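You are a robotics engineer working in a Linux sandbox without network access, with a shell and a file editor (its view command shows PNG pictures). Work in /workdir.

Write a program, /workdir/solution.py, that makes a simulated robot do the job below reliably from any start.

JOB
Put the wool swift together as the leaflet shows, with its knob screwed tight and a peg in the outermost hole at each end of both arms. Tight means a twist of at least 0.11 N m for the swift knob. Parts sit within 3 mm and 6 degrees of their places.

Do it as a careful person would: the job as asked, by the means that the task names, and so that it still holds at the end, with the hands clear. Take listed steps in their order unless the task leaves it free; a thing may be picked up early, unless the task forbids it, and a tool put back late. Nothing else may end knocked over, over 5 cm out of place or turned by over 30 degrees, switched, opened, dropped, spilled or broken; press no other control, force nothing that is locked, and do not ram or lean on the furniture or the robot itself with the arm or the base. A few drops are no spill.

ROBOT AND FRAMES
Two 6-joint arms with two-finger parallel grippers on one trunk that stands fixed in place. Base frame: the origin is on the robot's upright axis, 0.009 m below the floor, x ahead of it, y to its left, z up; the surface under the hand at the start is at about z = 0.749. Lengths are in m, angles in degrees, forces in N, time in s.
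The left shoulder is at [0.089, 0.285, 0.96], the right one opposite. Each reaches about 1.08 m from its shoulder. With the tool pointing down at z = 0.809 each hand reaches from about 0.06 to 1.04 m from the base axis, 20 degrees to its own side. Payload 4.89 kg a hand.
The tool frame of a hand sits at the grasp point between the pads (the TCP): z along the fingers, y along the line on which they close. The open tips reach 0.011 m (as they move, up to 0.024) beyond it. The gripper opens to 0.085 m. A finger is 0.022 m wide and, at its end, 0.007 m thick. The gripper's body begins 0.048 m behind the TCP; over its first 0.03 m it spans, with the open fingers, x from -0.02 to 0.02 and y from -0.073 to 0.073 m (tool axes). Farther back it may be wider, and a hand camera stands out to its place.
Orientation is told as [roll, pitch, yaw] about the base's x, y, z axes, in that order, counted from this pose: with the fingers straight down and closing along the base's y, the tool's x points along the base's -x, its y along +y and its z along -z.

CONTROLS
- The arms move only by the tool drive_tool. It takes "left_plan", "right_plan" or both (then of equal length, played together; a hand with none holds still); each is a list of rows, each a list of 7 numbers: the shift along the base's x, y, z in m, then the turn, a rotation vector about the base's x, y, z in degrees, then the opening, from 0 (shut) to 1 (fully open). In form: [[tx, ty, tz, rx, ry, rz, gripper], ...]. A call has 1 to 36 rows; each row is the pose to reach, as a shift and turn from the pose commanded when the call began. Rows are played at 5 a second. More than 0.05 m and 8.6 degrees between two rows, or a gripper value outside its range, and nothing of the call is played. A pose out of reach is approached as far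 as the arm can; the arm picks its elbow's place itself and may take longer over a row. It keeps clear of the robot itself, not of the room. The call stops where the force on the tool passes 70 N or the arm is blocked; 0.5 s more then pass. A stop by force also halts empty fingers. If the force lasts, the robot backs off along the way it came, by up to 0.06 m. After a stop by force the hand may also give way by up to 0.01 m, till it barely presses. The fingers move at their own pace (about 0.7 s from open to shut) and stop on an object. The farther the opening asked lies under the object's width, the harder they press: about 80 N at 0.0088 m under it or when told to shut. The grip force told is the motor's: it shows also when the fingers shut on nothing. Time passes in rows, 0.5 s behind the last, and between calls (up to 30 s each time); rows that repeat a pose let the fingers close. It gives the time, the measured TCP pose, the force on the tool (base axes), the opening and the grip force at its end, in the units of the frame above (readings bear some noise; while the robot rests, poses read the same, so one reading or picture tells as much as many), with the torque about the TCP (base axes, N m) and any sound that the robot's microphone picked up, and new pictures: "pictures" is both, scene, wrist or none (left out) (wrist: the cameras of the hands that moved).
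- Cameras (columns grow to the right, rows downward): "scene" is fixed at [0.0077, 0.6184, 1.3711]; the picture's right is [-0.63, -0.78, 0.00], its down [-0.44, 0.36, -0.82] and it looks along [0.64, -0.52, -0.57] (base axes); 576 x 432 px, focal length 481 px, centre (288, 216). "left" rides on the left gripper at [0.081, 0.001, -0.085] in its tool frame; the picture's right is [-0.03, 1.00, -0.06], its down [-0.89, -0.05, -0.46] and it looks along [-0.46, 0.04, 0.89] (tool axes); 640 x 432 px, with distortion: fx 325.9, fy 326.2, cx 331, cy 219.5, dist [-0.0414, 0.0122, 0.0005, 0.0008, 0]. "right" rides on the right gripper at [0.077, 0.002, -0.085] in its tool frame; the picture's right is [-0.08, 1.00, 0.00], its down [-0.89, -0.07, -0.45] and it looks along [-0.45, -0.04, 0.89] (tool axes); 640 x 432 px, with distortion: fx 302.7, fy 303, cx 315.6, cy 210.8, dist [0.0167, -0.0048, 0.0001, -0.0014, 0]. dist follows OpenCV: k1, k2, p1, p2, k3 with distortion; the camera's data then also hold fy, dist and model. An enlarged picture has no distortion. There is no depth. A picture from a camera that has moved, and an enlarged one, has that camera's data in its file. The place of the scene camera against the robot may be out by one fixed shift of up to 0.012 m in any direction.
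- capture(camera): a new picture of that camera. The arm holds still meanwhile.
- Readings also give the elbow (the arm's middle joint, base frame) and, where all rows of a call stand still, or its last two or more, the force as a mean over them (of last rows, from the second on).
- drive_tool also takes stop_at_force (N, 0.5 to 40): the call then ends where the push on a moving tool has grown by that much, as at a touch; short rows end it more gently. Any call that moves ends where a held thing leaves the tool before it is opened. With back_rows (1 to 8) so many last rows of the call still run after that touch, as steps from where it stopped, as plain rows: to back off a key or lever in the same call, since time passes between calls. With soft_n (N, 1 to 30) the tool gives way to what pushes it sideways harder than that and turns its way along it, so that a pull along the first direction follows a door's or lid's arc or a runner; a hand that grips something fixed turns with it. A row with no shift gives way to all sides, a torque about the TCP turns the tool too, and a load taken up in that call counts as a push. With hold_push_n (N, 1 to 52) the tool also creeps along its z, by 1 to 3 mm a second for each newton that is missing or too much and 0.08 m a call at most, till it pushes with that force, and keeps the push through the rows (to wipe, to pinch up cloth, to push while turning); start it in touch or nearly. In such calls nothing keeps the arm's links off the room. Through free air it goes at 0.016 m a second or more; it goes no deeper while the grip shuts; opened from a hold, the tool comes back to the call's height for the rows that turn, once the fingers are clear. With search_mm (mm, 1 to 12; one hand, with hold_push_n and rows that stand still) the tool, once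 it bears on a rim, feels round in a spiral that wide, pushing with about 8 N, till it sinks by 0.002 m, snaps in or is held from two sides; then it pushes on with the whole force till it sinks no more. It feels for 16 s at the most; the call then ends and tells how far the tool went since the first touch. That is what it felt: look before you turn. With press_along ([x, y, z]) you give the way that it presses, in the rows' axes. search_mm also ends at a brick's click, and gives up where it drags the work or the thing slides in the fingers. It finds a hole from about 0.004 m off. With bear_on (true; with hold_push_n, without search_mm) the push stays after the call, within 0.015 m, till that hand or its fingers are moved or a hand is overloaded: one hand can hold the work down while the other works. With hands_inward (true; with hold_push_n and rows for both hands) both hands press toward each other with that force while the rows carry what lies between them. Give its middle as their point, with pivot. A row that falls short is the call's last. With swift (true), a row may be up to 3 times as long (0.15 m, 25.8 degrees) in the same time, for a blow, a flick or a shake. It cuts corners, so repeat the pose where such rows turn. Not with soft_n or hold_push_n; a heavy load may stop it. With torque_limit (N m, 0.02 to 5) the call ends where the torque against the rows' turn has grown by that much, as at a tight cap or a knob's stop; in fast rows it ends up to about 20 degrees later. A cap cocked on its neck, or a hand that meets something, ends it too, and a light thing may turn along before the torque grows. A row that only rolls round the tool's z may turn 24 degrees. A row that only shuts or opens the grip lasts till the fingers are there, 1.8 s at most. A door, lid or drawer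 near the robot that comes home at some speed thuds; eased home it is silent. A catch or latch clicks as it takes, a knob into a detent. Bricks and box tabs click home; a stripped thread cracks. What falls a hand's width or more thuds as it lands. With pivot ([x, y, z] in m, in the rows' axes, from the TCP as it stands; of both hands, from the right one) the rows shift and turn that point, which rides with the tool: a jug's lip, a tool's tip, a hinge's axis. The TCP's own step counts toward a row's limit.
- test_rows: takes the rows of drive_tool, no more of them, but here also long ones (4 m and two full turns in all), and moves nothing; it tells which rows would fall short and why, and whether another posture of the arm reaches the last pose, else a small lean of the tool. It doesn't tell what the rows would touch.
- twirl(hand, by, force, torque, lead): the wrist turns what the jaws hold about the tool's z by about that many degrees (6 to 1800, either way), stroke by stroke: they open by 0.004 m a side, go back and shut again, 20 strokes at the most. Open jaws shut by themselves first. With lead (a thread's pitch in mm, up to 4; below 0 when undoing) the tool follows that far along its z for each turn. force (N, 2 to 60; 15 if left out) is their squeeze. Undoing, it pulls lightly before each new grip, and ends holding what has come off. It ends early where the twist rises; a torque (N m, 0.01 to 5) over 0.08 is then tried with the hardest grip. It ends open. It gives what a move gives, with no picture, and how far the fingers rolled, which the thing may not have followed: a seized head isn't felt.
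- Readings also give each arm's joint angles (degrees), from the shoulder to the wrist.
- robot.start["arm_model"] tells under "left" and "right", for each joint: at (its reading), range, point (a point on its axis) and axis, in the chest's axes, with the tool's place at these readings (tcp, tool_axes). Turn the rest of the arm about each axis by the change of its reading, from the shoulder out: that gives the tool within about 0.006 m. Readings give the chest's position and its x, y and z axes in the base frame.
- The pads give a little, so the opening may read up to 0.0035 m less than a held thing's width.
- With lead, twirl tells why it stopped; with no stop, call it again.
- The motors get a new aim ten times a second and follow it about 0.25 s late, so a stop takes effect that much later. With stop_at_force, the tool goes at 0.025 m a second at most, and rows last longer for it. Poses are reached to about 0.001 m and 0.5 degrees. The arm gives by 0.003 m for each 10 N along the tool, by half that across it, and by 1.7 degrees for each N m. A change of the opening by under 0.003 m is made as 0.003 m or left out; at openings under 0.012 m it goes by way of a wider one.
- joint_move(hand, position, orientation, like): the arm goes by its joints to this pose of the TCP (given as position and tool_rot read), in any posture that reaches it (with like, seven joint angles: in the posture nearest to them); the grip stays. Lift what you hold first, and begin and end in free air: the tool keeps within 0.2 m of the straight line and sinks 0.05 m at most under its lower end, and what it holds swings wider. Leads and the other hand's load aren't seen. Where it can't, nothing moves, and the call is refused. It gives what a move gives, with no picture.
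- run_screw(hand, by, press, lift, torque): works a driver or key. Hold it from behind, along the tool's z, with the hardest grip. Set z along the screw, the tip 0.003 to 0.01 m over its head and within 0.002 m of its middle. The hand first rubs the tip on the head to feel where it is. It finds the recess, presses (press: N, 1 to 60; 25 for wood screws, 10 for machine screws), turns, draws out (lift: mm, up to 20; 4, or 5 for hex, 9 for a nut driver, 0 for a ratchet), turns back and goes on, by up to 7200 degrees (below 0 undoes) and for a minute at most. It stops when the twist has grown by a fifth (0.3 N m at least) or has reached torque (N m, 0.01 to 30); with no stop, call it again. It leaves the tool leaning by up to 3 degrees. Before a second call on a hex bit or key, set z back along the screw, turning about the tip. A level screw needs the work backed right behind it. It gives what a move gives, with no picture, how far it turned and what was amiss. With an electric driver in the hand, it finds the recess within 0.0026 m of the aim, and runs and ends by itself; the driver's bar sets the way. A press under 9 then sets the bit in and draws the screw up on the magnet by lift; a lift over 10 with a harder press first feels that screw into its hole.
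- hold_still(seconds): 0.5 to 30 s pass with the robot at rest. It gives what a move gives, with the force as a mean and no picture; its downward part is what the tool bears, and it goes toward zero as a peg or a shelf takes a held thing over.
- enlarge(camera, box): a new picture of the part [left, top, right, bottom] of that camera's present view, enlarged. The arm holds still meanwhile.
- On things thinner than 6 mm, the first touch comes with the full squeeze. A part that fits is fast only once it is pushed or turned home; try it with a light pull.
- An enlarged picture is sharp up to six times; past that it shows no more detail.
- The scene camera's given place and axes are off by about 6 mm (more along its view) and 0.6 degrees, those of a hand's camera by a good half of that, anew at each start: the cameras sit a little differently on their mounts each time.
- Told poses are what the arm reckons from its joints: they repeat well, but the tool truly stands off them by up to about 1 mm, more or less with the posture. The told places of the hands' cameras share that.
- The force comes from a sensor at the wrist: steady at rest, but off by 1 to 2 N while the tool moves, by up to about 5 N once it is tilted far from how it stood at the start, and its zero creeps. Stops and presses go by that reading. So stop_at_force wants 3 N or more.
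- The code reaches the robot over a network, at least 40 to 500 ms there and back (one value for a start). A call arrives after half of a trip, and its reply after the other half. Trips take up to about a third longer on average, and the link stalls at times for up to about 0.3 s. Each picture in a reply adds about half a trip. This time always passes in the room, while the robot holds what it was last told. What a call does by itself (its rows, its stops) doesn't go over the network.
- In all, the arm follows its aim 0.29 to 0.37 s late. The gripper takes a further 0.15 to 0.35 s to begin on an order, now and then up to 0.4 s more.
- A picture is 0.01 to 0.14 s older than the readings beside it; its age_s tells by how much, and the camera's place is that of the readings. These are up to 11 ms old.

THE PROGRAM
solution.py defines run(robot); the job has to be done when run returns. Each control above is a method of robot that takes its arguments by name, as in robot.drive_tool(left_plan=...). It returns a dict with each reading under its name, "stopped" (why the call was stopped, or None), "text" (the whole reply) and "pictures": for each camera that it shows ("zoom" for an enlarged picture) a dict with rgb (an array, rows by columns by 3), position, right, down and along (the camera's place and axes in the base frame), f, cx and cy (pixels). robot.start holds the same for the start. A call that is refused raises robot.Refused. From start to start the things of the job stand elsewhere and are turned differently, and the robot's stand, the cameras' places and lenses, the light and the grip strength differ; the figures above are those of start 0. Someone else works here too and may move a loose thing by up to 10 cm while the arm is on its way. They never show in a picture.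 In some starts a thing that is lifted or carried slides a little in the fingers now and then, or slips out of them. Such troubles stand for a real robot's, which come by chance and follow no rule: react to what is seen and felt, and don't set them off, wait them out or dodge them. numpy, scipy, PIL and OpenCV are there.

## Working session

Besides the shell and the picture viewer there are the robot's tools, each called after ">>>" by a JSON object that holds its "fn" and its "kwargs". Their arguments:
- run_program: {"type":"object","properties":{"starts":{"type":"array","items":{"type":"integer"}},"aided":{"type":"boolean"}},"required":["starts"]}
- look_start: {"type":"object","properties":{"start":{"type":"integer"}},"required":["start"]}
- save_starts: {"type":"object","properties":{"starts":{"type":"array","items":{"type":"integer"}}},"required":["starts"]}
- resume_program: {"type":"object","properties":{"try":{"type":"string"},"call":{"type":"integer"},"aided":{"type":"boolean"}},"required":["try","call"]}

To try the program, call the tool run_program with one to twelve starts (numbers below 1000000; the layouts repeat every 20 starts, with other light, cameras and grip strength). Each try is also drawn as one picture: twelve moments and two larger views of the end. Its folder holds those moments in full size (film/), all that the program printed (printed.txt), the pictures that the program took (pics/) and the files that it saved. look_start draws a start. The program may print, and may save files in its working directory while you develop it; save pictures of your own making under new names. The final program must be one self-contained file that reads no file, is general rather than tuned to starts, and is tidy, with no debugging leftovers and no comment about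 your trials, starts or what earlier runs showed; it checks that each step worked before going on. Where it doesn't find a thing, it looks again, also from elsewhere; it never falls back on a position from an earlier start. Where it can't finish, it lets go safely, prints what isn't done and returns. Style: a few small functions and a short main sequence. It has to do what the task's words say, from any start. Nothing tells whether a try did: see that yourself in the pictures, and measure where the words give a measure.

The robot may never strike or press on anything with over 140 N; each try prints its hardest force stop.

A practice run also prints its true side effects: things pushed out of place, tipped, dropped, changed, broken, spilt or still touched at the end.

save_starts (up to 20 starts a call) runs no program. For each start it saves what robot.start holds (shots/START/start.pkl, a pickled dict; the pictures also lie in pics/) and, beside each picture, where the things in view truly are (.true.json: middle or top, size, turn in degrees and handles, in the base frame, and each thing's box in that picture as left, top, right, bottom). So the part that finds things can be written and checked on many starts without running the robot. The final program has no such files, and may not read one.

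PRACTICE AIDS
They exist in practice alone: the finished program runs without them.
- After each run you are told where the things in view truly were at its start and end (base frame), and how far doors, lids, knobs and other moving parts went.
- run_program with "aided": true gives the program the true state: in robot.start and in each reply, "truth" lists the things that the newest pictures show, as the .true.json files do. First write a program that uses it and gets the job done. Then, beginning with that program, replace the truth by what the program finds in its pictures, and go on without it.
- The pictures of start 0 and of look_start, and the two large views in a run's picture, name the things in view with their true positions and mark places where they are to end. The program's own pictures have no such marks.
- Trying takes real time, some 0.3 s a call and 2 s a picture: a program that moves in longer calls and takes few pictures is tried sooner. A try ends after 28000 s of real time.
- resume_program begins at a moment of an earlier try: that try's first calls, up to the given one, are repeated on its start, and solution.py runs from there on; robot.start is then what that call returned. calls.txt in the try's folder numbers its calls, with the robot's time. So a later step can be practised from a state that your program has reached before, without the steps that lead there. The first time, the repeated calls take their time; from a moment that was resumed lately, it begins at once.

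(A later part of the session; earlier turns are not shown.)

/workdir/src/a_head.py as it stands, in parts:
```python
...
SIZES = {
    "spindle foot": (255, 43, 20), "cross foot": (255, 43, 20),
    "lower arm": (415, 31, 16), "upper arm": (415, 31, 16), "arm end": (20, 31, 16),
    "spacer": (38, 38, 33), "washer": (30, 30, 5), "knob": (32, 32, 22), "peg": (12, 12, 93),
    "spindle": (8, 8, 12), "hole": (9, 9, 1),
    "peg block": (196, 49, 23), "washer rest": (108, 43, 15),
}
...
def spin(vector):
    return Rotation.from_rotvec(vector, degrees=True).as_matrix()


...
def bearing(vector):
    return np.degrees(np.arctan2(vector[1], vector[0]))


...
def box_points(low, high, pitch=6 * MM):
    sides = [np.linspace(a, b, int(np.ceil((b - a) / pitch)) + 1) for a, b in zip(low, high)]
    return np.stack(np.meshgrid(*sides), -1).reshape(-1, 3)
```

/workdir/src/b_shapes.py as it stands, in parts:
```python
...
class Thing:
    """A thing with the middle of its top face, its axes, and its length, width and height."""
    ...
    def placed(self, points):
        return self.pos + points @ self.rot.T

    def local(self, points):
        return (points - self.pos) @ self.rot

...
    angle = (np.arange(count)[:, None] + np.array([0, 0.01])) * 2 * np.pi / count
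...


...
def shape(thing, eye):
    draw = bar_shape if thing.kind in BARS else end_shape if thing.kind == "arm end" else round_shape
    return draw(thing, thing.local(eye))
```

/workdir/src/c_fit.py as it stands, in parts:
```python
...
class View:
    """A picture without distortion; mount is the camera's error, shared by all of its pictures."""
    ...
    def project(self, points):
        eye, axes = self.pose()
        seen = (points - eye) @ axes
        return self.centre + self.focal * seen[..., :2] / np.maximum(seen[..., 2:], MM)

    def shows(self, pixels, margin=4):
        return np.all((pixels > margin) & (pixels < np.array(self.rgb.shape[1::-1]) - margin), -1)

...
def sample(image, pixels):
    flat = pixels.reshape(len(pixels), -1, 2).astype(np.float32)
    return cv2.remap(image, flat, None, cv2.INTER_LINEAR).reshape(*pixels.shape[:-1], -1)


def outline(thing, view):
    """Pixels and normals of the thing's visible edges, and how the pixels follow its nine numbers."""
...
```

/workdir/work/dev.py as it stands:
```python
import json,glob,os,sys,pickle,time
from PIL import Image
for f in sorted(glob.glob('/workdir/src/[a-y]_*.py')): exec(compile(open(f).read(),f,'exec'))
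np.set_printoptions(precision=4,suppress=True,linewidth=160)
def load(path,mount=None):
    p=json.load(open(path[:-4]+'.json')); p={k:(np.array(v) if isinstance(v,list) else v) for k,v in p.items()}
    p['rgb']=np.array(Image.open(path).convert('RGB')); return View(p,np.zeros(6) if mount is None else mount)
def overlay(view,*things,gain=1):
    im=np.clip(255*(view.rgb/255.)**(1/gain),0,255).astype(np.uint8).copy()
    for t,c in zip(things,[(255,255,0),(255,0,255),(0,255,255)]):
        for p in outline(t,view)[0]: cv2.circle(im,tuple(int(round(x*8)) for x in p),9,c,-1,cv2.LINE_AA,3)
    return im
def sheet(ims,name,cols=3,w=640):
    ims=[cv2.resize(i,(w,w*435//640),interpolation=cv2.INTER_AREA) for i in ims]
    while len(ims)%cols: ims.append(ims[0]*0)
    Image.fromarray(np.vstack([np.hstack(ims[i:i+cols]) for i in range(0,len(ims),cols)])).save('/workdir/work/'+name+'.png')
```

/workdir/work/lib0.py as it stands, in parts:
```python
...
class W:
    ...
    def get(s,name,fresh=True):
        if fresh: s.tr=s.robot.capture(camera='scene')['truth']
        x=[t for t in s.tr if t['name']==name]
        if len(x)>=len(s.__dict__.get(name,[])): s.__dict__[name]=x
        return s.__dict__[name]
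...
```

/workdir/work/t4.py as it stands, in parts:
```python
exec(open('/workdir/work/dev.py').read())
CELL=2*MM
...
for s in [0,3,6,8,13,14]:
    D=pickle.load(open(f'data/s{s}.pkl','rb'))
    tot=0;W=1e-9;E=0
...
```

View /workdir/work/o.png

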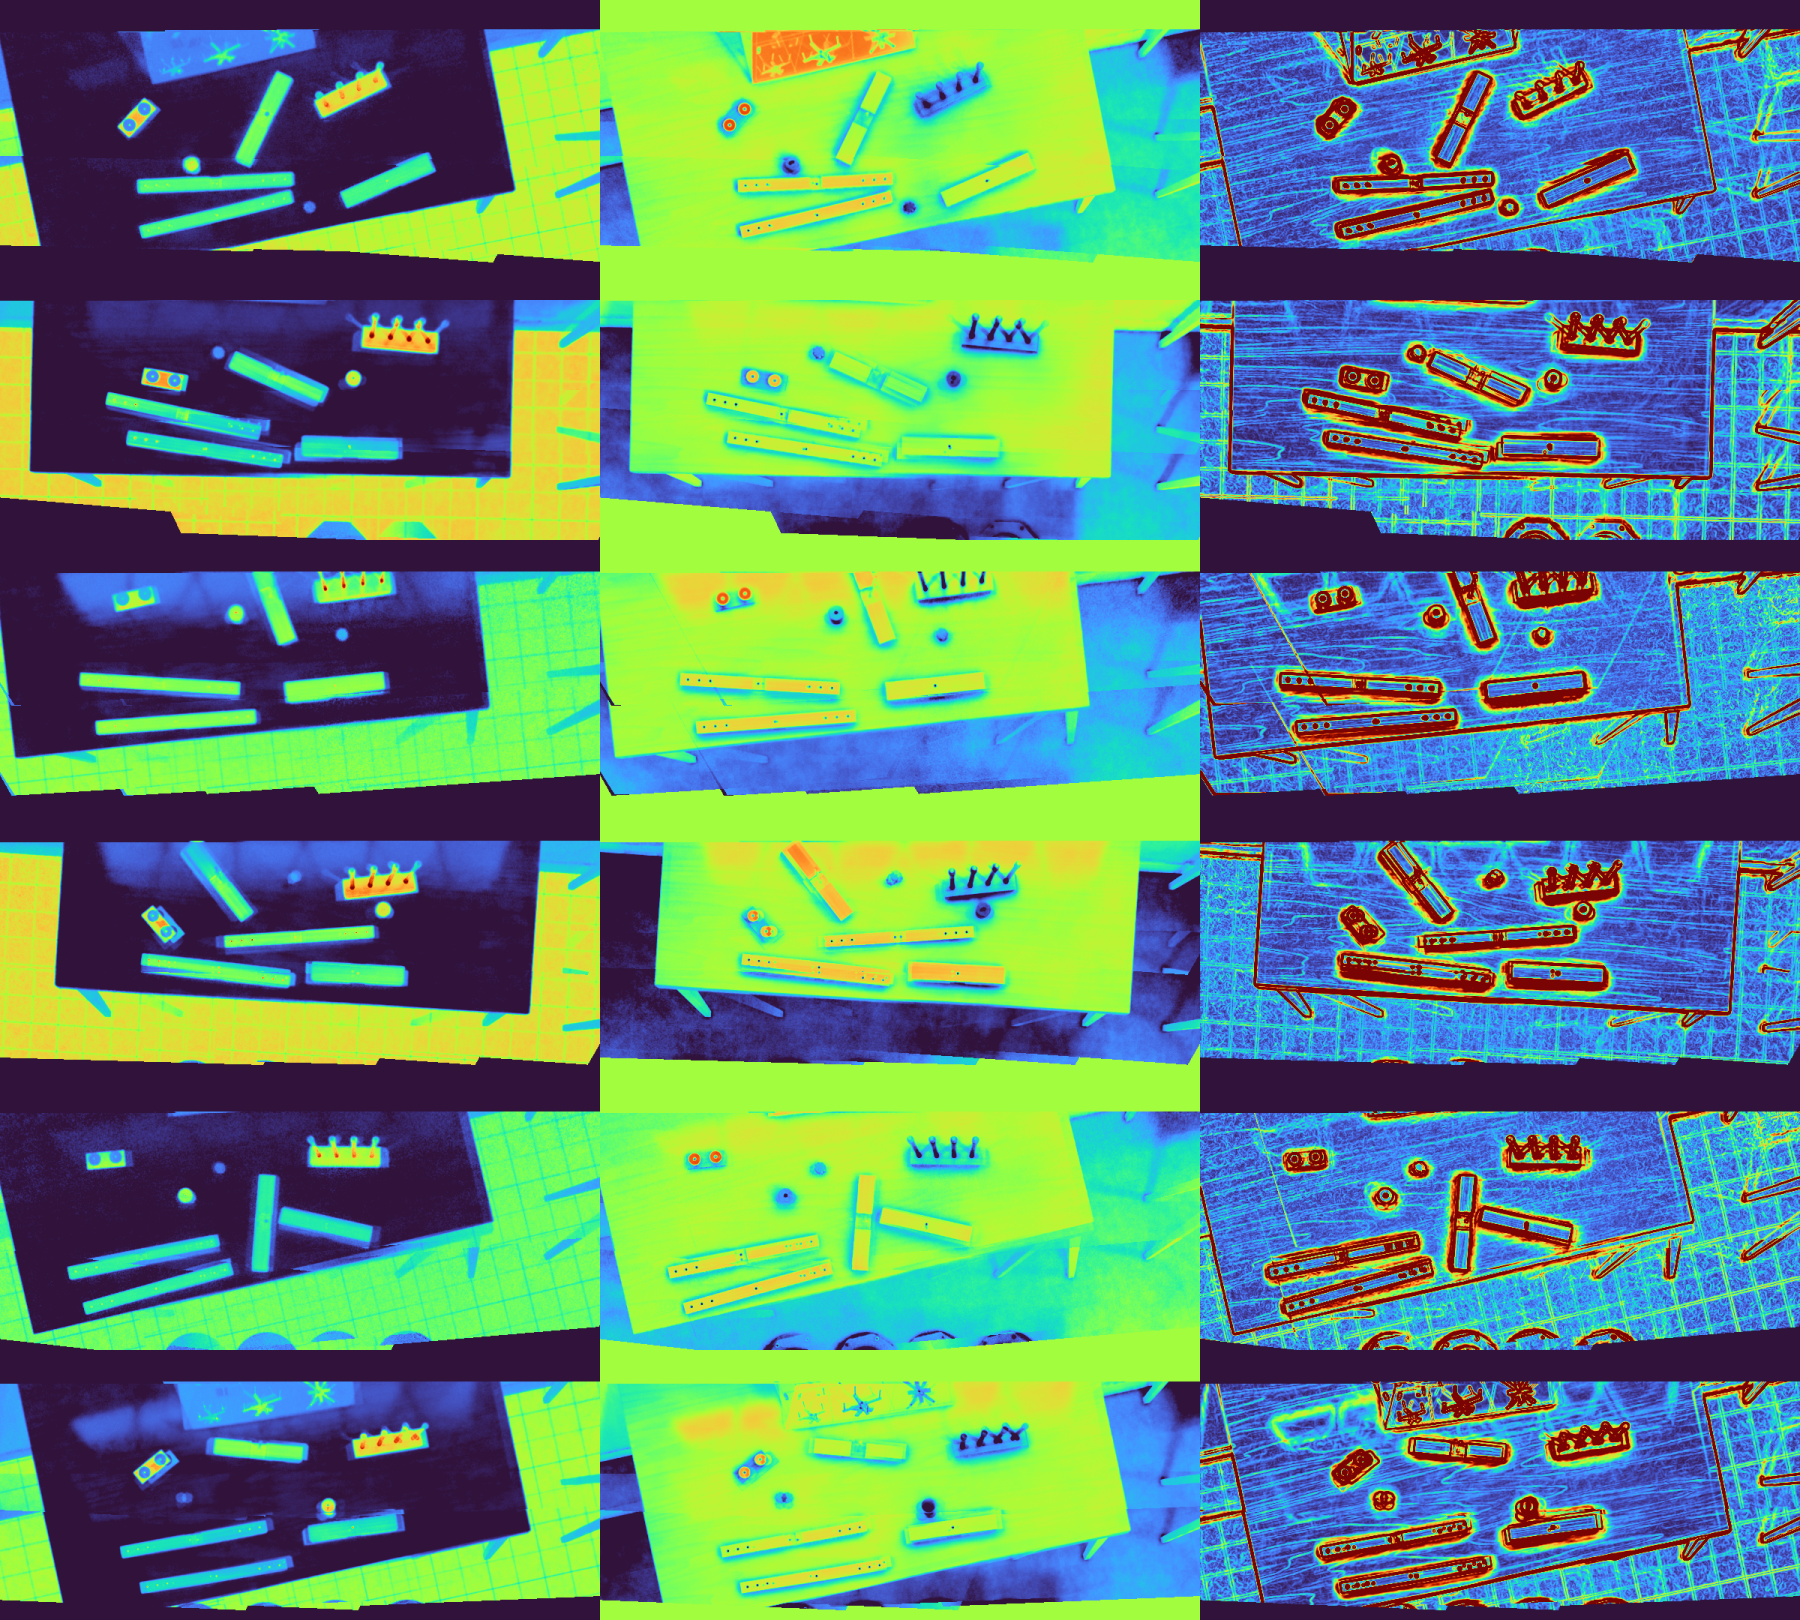

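```bash
cd /workdir && cat > src/d_map.py <<'E'
# ---------------------------------------------------------------- the table from above

CELL = 2 * MM
GRID = np.dstack(np.meshgrid(np.arange(0.28, 1.12, CELL), np.arange(-0.84, 0.84, CELL), 0.0, indexing="ij"))


def table_colours(view, z, step=1):
    """The view laid on the level z, as log colours less the table's own, and a weight for each cell."""
    points = GRID[::step, ::step] + z * UP
    pixels, rays = view.project(points), points - view.eye
    seen = view.shows(pixels, 10) & ~view.hidden(points)
    colours = np.log(sample(view.rgb, pixels) + 8.0)
    green = seen & (colours[..., 1] > colours[..., 0] + 0.05)
    if green.sum() < 0.1 * seen.sum() + 1:
        return colours * 0, seen * 0.0
    return colours - np.median(colours[green], 0), seen * (rays[..., 2] / np.linalg.norm(rays, axis=2)) ** 12


def blend(layers, weights):
    return np.einsum("vij...,vij->ij...", layers, weights / (np.sum(weights, 0) + 1e-9))


def table_outline(red, seen):
    green = ndimage.binary_opening(seen & (red < 0.1), iterations=2)
    labels = ndimage.label(green)[0]
    cells = np.argwhere(labels == np.argmax(np.bincount(labels[green], minlength=2)))
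    return cv2.fillConvexPoly(np.zeros(red.shape), cv2.convexHull(cells[:, ::-1]), 1) > 0


def parts_level(views):
    """The level at which the views of the things on the table agree best."""
    def disagreement(z):
        colours, weights = map(np.array, zip(*(table_colours(view, z, 2) for view in views)))
        reds, weights = colours[..., 0] - colours[..., 1], (weights > 0.01) * 1.0
        red = blend(reds, weights)
        table = ndimage.binary_erosion(table_outline(red, weights.any(0)), iterations=4)
        return blend(abs(reds - red), weights)[table].mean()
    return min(np.arange(0.725, 0.81, 0.004), key=disagreement)


def template(kind, length):
    """How a thing shows from above: weighted groups of points in the map's layers."""
    half, side = length / 2, SIZES[kind][1] * MM / 2

    def grid(xs, ys):
        return np.array([(x, y, 0) for x in xs for y in ys])

    def circles(*radii):
        return np.concatenate([ring(radius, 0, 16)[:, 0] for radius in radii])
    if kind == "washer":
        return [("light", circles(0.55 * half, 0.8 * half), 1), ("light", circles(MM), -0.5),
                ("light", circles(1.25 * half), -0.5), ("red", circles(0.7 * half), -1)]
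    if kind in ("spacer", "knob"):
        layer = "brown" if kind == "spacer" else "black"
        return [(layer, circles(0.45 * half, 0.75 * half), 1), (layer, circles(1.4 * half), -1)]
    across = np.array([-0.6, 0, 0.6]) * side
    lengthwise = np.linspace(-0.95, 0.95, 20) * half
    return [("wood", grid(lengthwise, across), 1), ("wood", grid(lengthwise, (-side - 0.005, side + 0.005)), -0.7),
            ("wood", grid((0.005 - half, half - 0.005), across), 0.3),
            ("wood", grid((-0.005 - half, half + 0.005), across), -0.3)]


class TableMap:
    """A mosaic of the table top, in which things are found by their colour and outline."""

    def __init__(self, views, z):
        colours, weights = map(np.array, zip(*(table_colours(view, z) for view in views)))
        mosaic = blend(colours, weights)
        red, light = mosaic[..., 0] - mosaic[..., 1], mosaic[..., 1]
        layers = {"red": np.maximum(red, 0.25), "light": light, "wood": np.clip((red - 0.13) / 0.15, 0, 1),
                  "brown": red - light / 2, "black": np.minimum(red, 0.7 - red) - light}
        self.layers = {name: ndimage.gaussian_filter(layer, 0.7) for name, layer in layers.items()}
        self.table = table_outline(red, weights.any(0))
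        steps = ndimage.gaussian_gradient_magnitude(colours, 1, axes=(1, 2))
        self.busy = (blend(np.linalg.norm(steps, axis=3), weights) > 0.07) | (red > 0.25)

    def scores(self, kind, places, yaw, length):
        total = 0
        for layer, points, weight in template(kind, length):
            cells = (places[:, None] + points @ spin(yaw * UP).T - GRID[0, 0]) / CELL
            total = total + weight * sample(self.layers[layer], cells[..., 1::-1]).mean((1, 2))
        return total

    def find(self, kind, others, level):
        """The best match for this kind of thing outside the others, standing on the given level."""
        length, width, height = np.array(SIZES[kind]) * MM
        free = self.table & ndimage.binary_dilation(self.busy, iterations=8) & ~footprints(others, 0.004)
        places = GRID[::2, ::2][free[::2, ::2]][:32000]
        yaws, lengths = (np.arange(0, 180, 4) if length > width else np.zeros(1)), [length * 0.97]
        for reach in (0.02, 0.004, 0):
            trials = [(self.scores(kind, places, yaw, size), yaw, size) for yaw in yaws for size in lengths]
            scores, yaw, size = max(trials, key=lambda trial: trial[0].max())
            place = places[np.argmax(scores)]
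            places = place + box_points((-reach, -reach, 0), (reach, reach, 0), reach / 10 + 1e-6)
            yaws = yaw + np.linspace(-3, 3, 7) * (length > width) * (0.3 + 35 * reach)
            lengths = length * np.linspace(0.88, 1.12, 13)
        thing = Thing.at(kind, place + (level + height) * UP, yaw)
        thing.size[0] = size
        return thing, scores.max()


def footprints(things, margin):
    covered = np.zeros(GRID.shape[:2], bool)
    for thing in things:
        offsets = abs(thing.local(GRID + thing.pos[2] * UP)[..., :2])
        covered |= np.all(offsets < thing.size[:2] / 2 + margin, -1)
    return covered


E
cat > work/t5.py <<'E'
exec(open('/workdir/work/dev.py').read())
ims=[]
for s in range(20):
    D=pickle.load(open(f'data/s{s}.pkl','rb')); vs=[]
    for side,p in D['survey']:
        v=View(p,np.zeros(6)); v.hidden=(lambda P,v=v:(P-v.eye)[...,0]>-0.68*(P-v.eye)[...,2]); vs.append(v)
    t0=time.time(); z=parts_level(vs); t1=time.time(); m=TableMap(vs,z); th=[]; out=[]; t2=time.time()
    for k in ['upper arm','upper arm','cross foot','cross foot','peg block','washer','washer','spacer','knob']:
        t,q=m.find(k,th,z-0.018); th.append(t); out.append('%s %.2f/%.0f'%(k[:2],q,t.size[0]*1000))
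        if len(th)==7: d=th[5].pos-th[6].pos; th.append(Thing.at('washer rest',(th[5].pos+th[6].pos)/2,bearing(d)))
    nxt=['%.2f'%m.find(k,th,z)[1] for k in ('washer','spacer','knob')]
    print(s,'%.3f'%z,' '.join(out),'next',*nxt,'t %.1f %.1f %.1f'%(t1-t0,t2-t1,time.time()-t2))
    im=np.dstack([m.layers['wood']*200,m.busy*120+m.table*40,m.busy*120]).astype(np.uint8).copy()
    for t in th:
        c=t.placed(np.array([[-1,-1,0],[1,-1,0],[1,1,0],[-1,1,0]])*t.size/2); c=((c-GRID[0,0])/CELL)[:,1::-1]
        cv2.polylines(im,[np.round(c).astype(np.int32)],True,{'knob':(0,0,255),'spacer':(0,255,0),'peg block':(255,0,255)}.get(t.kind,(255,255,0)),2)
    ims.append(cv2.resize(im[::-1,::-1][50:],None,fx=0.5,fy=0.5,interpolation=cv2.INTER_AREA))
Image.fromarray(np.vstack([np.hstack(ims[i:i+4]) for i in range(0,20,4)])).save('work/o.png')
E
python3 work/t5.py
```

```text
0 0.761 up 1.24/415 up 1.16/415 cr 1.18/255 cr 1.22/265 pe 1.02/200 wa 0.84/32 wa 0.79/33 sp 0.71/43 kn 0.76/36 next 0.05 0.31 0.47 t 3.7 1.2 13.3
1 0.761 up 0.94/382 up 0.80/382 cr 0.95/286 cr 0.95/286 pe 1.15/176 wa 0.63/34 wa 0.63/34 sp 0.88/43 kn 0.88/36 next 0.23 0.46 0.68 t 3.6 1.2 13.1
2 0.757 up 0.82/365 up 0.80/390 cr 1.14/224 cr 0.95/286 pe 1.15/172 wa 0.26/34 wa 0.16/34 sp 0.61/43 kn 0.56/28 next 0.03 0.49 0.58 t 3.6 1.2 11.2
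3 0.745 up 1.13/423 up 1.07/423 cr 1.20/270 cr 1.00/270 pe 0.94/208 wa 0.41/33 wa 0.15/32 sp 0.81/43 kn 0.70/36 next -0.10 0.47 0.50 t 3.7 1.2 13.1
4 0.741 up 1.04/407 up 1.09/432 cr 1.15/255 cr 1.15/286 pe 1.15/204 wa 0.35/34 wa 0.19/33 sp 0.90/43 kn 0.78/36 next -0.13 0.55 0.55 t 3.6 1.2 14.1
5 0.745 up 1.28/390 up 1.24/390 cr 1.26/245 cr 1.14/240 pe 0.96/192 wa 0.08/31 wa 0.12/31 sp 1.11/41 kn 1.05/33 next -0.08 0.37 0.67 t 3.7 1.2 12.2
6 0.753 up 1.19/432 up 1.02/432 cr 1.04/270 cr 0.84/224 pe 0.94/212 wa 0.43/26 wa 0.39/34 sp 0.62/43 kn 0.72/36 next 0.34 0.47 0.55 t 3.7 1.2 11.6
7 0.745 up 1.09/440 up 1.07/440 cr 1.21/270 cr 0.94/275 pe 0.91/200 wa 0.40/34 wa 0.22/34 sp 0.87/43 kn 0.78/36 next -0.13 0.56 0.51 t 3.6 1.2 11.5
8 0.745 up 1.10/407 up 1.27/407 cr 1.28/260 cr 1.08/255 pe 0.94/204 wa 0.77/31 wa 0.75/31 sp 0.71/43 kn 0.73/36 next -0.07 0.37 0.52 t 3.7 1.2 12.9
9 0.737 up 1.18/440 up 1.16/440 cr 0.95/275 cr 0.95/275 pe 0.94/212 wa 0.63/34 wa 0.57/34 sp 0.67/43 kn 0.76/36 next 0.12 0.55 0.60 t 3.8 1.2 14.7
10 0.737 up 1.04/440 up 1.02/440 cr 1.11/275 cr 0.95/275 pe 0.95/216 wa 0.16/34 wa 0.17/34 sp 0.66/43 kn 0.64/36 next 0.05 0.50 0.45 t 3.9 1.2 12.9
11 0.757 up 1.19/440 up 1.12/440 cr 1.07/275 cr 0.96/270 pe 0.94/216 wa 0.59/34 wa 0.64/34 sp 0.67/43 kn 0.69/36 next 0.05 0.37 0.43 t 3.7 1.2 14.4
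12 0.749 up 1.25/398 up 1.20/398 cr 1.25/250 cr 1.13/255 pe 1.12/196 wa 0.43/30 wa 0.49/30 sp 0.93/40 kn 0.91/35 next -0.05 0.37 0.71 t 4.0 1.3 18.0
13 0.749 up 1.26/415 up 1.24/415 cr 1.27/250 cr 1.27/260 pe 0.97/200 wa 0.74/32 wa 0.76/32 sp 0.66/43 kn 0.60/36 next -0.09 0.33 0.51 t 4.0 1.4 12.8
14 0.745 up 1.24/398 up 1.23/398 cr 1.22/250 cr 1.23/250 pe 1.13/196 wa 0.84/31 wa 0.77/31 sp 0.90/43 kn 0.93/35 next 0.04 0.32 0.77 t 4.0 1.2 15.8
15 0.753 up 1.01/440 up 1.01/440 cr 1.20/275 cr 0.97/260 pe 0.99/212 wa 0.38/34 wa 0.19/34 sp 0.82/43 kn 0.81/36 next 0.09 0.43 0.50 t 3.9 1.3 16.8
16 0.765 up 1.10/423 up 1.08/423 cr 1.18/270 cr 0.97/224 pe 1.07/172 wa 0.62/32 wa 0.55/32 sp 0.97/43 kn 0.80/36 next 0.01 0.63 0.66 t 4.0 1.2 16.0
17 0.749 up 1.17/448 up 1.14/448 cr 1.11/275 cr 1.12/280 pe 0.94/216 wa 0.78/34 wa 0.82/34 sp 0.86/43 kn 0.89/36 next 0.08 0.70 0.75 t 4.0 1.3 15.6
18 0.757 up 0.91/382 up 0.81/407 cr 1.01/286 cr 0.94/286 pe 1.15/172 wa 0.37/34 wa 0.32/34 sp 0.85/43 kn 0.92/36 next -0.07 0.44 0.63 t 3.9 1.3 14.6
19 0.749 up 1.25/407 up 1.27/407 cr 1.29/250 cr 1.24/255 pe 1.12/200 wa 0.58/31 wa 0.61/31 sp 0.78/43 kn 0.74/36 next -0.03 0.45 0.64 t 3.9 1.3 13.6
```

View /workdir/work/o.png

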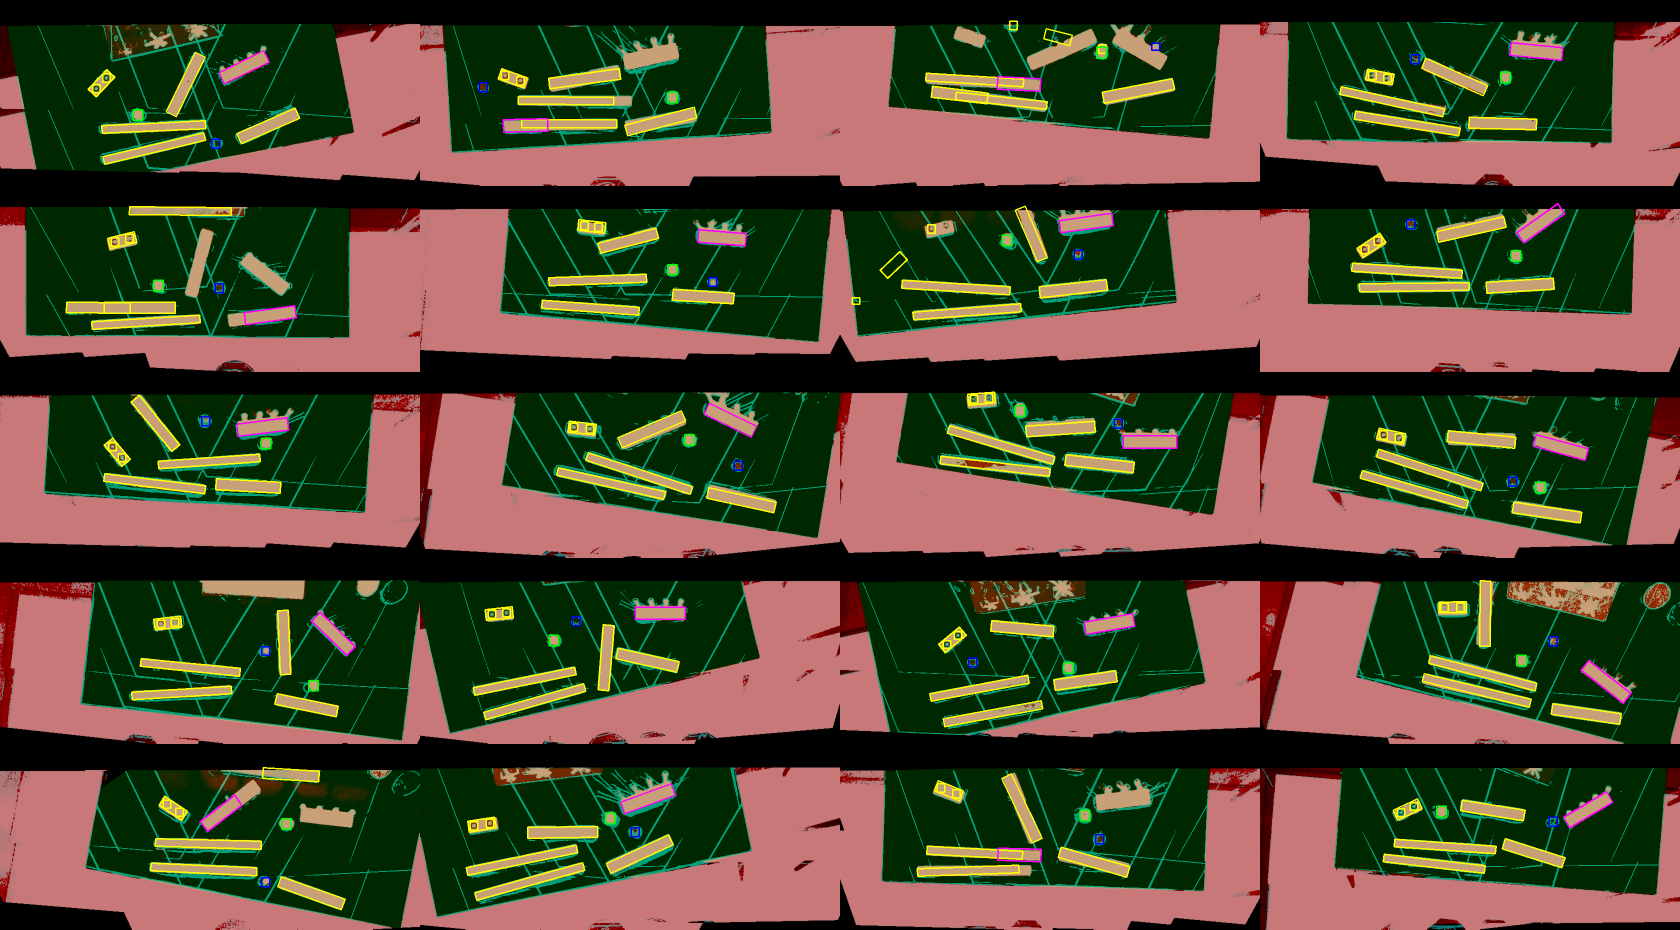

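```bash
cd /workdir && ls -R src work data | head -80 && cat src/a_head.py src/b_shapes.py
```

```text
data:
s0.pkl
s1.pkl
s10.pkl
s11.pkl
s12.pkl
s13.pkl
s14.pkl
s15.pkl
s16.pkl
s17.pkl
s18.pkl
s19.pkl
s2.pkl
s3.pkl
s4.pkl
s5.pkl
s6.pkl
s7.pkl
s8.pkl
s9.pkl

src:
a_head.py
b_shapes.py
c_fit.py
d_map.py

work:
dev.py
lf.png
lib0.py
m0.pkl
mos.png
mos.py
o.png
sc0.png
sc12.png
sc18.png
sc6.png
summ.py
summ.txt
t1.py
t2.py
t3.py
t4.py
t5.py
"""Put the wool swift together: feet, spacer, washer, arms, washer, knob and four pegs.

The hand cameras map the table. Each part is measured by fitting its outline to close-ups, where
it lies and again in the fingers, and is then lowered under a force guard. Units: m, degrees, N.
"""
from dataclasses import dataclass, replace
from itertools import product

import cv2
import numpy as np
from scipy import ndimage
from scipy.optimize import least_squares
from scipy.spatial import cKDTree
from scipy.spatial.transform import Rotation

MM = 0.001
UP = np.array([0.0, 0.0, 1.0])
FINGERS_DOWN = np.diag([-1.0, 1.0, -1.0])
FULL_OPENING = 0.085
FINGER_TIP = 0.024      # how far the tips reach beyond the TCP
BAR_GRIP = 0.042        # bars are held this far from their middle, clear of the spindle

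# Rough length, width and height of each thing; the cameras measure the actual ones.
SIZES = {
    "spindle foot": (255, 43, 20), "cross foot": (255, 43, 20),
    "lower arm": (415, 31, 16), "upper arm": (415, 31, 16), "arm end": (20, 31, 16),
    "spacer": (38, 38, 33), "washer": (30, 30, 5), "knob": (32, 32, 22), "peg": (12, 12, 93),
    "spindle": (8, 8, 12), "hole": (9, 9, 1),
    "peg block": (196, 49, 23), "washer rest": (108, 43, 15),
}
BARS = ("spindle foot", "cross foot", "lower arm", "upper arm")
BORE = 4.4 * MM         # radius of the holes
TENON = 14 * MM         # length of a peg's thin end


class Trouble(Exception):
    """A step did not work as it should."""


def wrap(angle, period=360):
    return (angle + period / 2) % period - period / 2


def spin(vector):
    return Rotation.from_rotvec(vector, degrees=True).as_matrix()


def turn_between(start, end):
    return Rotation.from_matrix(end @ start.T).as_rotvec(degrees=True)


def heading(yaw):
    return spin(yaw * UP)[:, 0]


def bearing(vector):
    return np.degrees(np.arctan2(vector[1], vector[0]))


def tool_axes(yaw, pitch=0, roll=0):
    return Rotation.from_euler("xyz", [roll, pitch, yaw], degrees=True).as_matrix() @ FINGERS_DOWN


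def box_points(low, high, pitch=6 * MM):
    sides = [np.linspace(a, b, int(np.ceil((b - a) / pitch)) + 1) for a, b in zip(low, high)]
    return np.stack(np.meshgrid(*sides), -1).reshape(-1, 3)


# ---------------------------------------------------------------- shapes

@dataclass(eq=False)
class Thing:
    """A thing with the middle of its top face, its axes, and its length, width and height."""
    kind: str
    pos: np.ndarray
    rot: np.ndarray
    size: np.ndarray

    @classmethod
    def at(cls, kind, pos, yaw=0):
        return cls(kind, np.array(pos, float), spin(yaw * UP), np.array(SIZES[kind]) * MM)

    @property
    def yaw(self):
        return bearing(self.rot[:, 0])

    @property
    def tilt(self):
        return np.degrees(np.arccos(np.clip(self.rot[2, 2], -1, 1)))

    @property
    def base(self):
        return self.pos - self.size[2] * self.rot[:, 2]

    def placed(self, points):
        return self.pos + points @ self.rot.T

    def local(self, points):
        return (points - self.pos) @ self.rot

    def changed(self, by):
        """The thing shifted (mm), turned (degrees) and resized (mm) by nine numbers."""
        return Thing(self.kind, self.pos + by[:3] * MM, spin(by[3:6]) @ self.rot, self.size + by[6:] * MM)


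def line(a, b, count):
    """An edge as short strokes, each a pair of points."""
    steps = (np.arange(count)[:, None, None] + np.array([[0.5], [0.51]])) / count
    return np.array(a) + steps * np.subtract(b, a)


def ring(radius, z, count=48, lobes=0.0):
    angle = (np.arange(count)[:, None] + np.array([0, 0.01])) * 2 * np.pi / count
    radius = radius - lobes * (1 - np.cos(8 * angle)) / 2
    return np.stack([radius * np.cos(angle), radius * np.sin(angle), np.full_like(angle, z)], -1)


def profile(thing):
    """A round thing's corners (radius, depth) from the top down, and which rims and walls show."""
    r, h = thing.size[1] / 2 / MM, thing.size[2] / MM
    end = h + TENON / MM
    corners, rims, walls = {
        "hole": ([(r, 0)], [0], []),
        "spindle": ([(r - 1.1, 0), (r, 1.2), (r, h)], [0, 1], [1]),
        "spacer": ([(r, 0.7), (r, h - 0.7)], [0, 1], [0]),
        "washer": ([(r, 0.5), (r, h - 0.5)], [0, 1], []),
        "knob": ([(0.75 * r, 0), (r, 0.15 * h), (r, 0.72 * h)], [0, 1, 2], []),
        "peg": ([(0.55 * r, 0), (r + 2, 5), (r + 2, 11), (r, 16), (r, h - 9.5), (r + 1, h - 6.5), (r + 1, h),
                 (4, h + 0.01), (4, end - 1)], [0, 1, 6, 8], [1, 3, 5]),
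    }[thing.kind]
    return np.array(corners) * MM, rims, walls


def round_shape(thing, eye):
    """The edges of a round thing as seen from the eye, and a test for being inside it."""
    corners, rims, walls = profile(thing)
    radii, depths = corners.T
    lobes = 2 * MM * (depths > 0) * (thing.kind == "knob")
    edges = [ring(radii[rim], -depths[rim], lobes=lobes[rim]) for rim in rims]
    if thing.kind in ("spacer", "washer"):
        edges.append(ring(BORE + 0.8 * MM, 0, 24))
    for wall, side in product(walls, (-1, 1)):
        graze = np.degrees(np.arccos(min(1, radii[wall] / np.hypot(*eye[:2]))))
        flank = radii[wall] * heading(bearing(eye) + side * graze)
        edges.append(line(flank - depths[wall] * UP, flank - depths[wall + 1] * UP, 16))

    def inside(p):
        return np.hypot(p[..., 0], p[..., 1]) < np.interp(-p[..., 2], depths, radii - lobes, 0, 0)
    return np.concatenate(edges), inside


def bar_shape(thing, _eye):
    """The edges of the notched middle of a bar, and a test for being inside it."""
    _, width, height = thing.size
    half, end = width / 2, 0.055
    notched, plain = (0, -height) if thing.kind in ("spindle foot", "lower arm") else (-height, 0)
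    edges = [] if thing.kind == "spindle foot" else [ring(BORE, max(plain, -height / 2), 40)]
    for y in (-half, half):
        edges += [line((-end, y, plain), (end, y, plain), 36),
                  line((-end, y, notched), (-half, y, notched), 12),
                  line((half, y, notched), (end, y, notched), 12),
                  line((-half, y, -height / 2), (half, y, -height / 2), 12),
                  line((y, -half, notched), (y, half, notched), 16)]

    def inside(p):
        notch = (abs(p[..., 0]) < half) & (abs(p[..., 2] - notched) < height / 2)
        return (abs(p[..., 1]) < half) & (abs(p[..., 2] + height / 2) < height / 2) & ~notch
    return np.concatenate(edges), inside


def end_shape(thing, _eye):
    """The edges round an arm's outermost hole; the length is that from the hole to the end."""
    end, half = thing.size[0], thing.size[1] / 2
    edges = [ring(BORE, 0), line((end, -half, 0), (end, half, 0), 16)]
    edges += [line((-0.015, y, 0), (end, y, 0), 12) for y in (-half, half)]
    return np.concatenate(edges), lambda p: p[..., 2] < 0


def shape(thing, eye):
    draw = bar_shape if thing.kind in BARS else end_shape if thing.kind == "arm end" else round_shape
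    return draw(thing, thing.local(eye))
```

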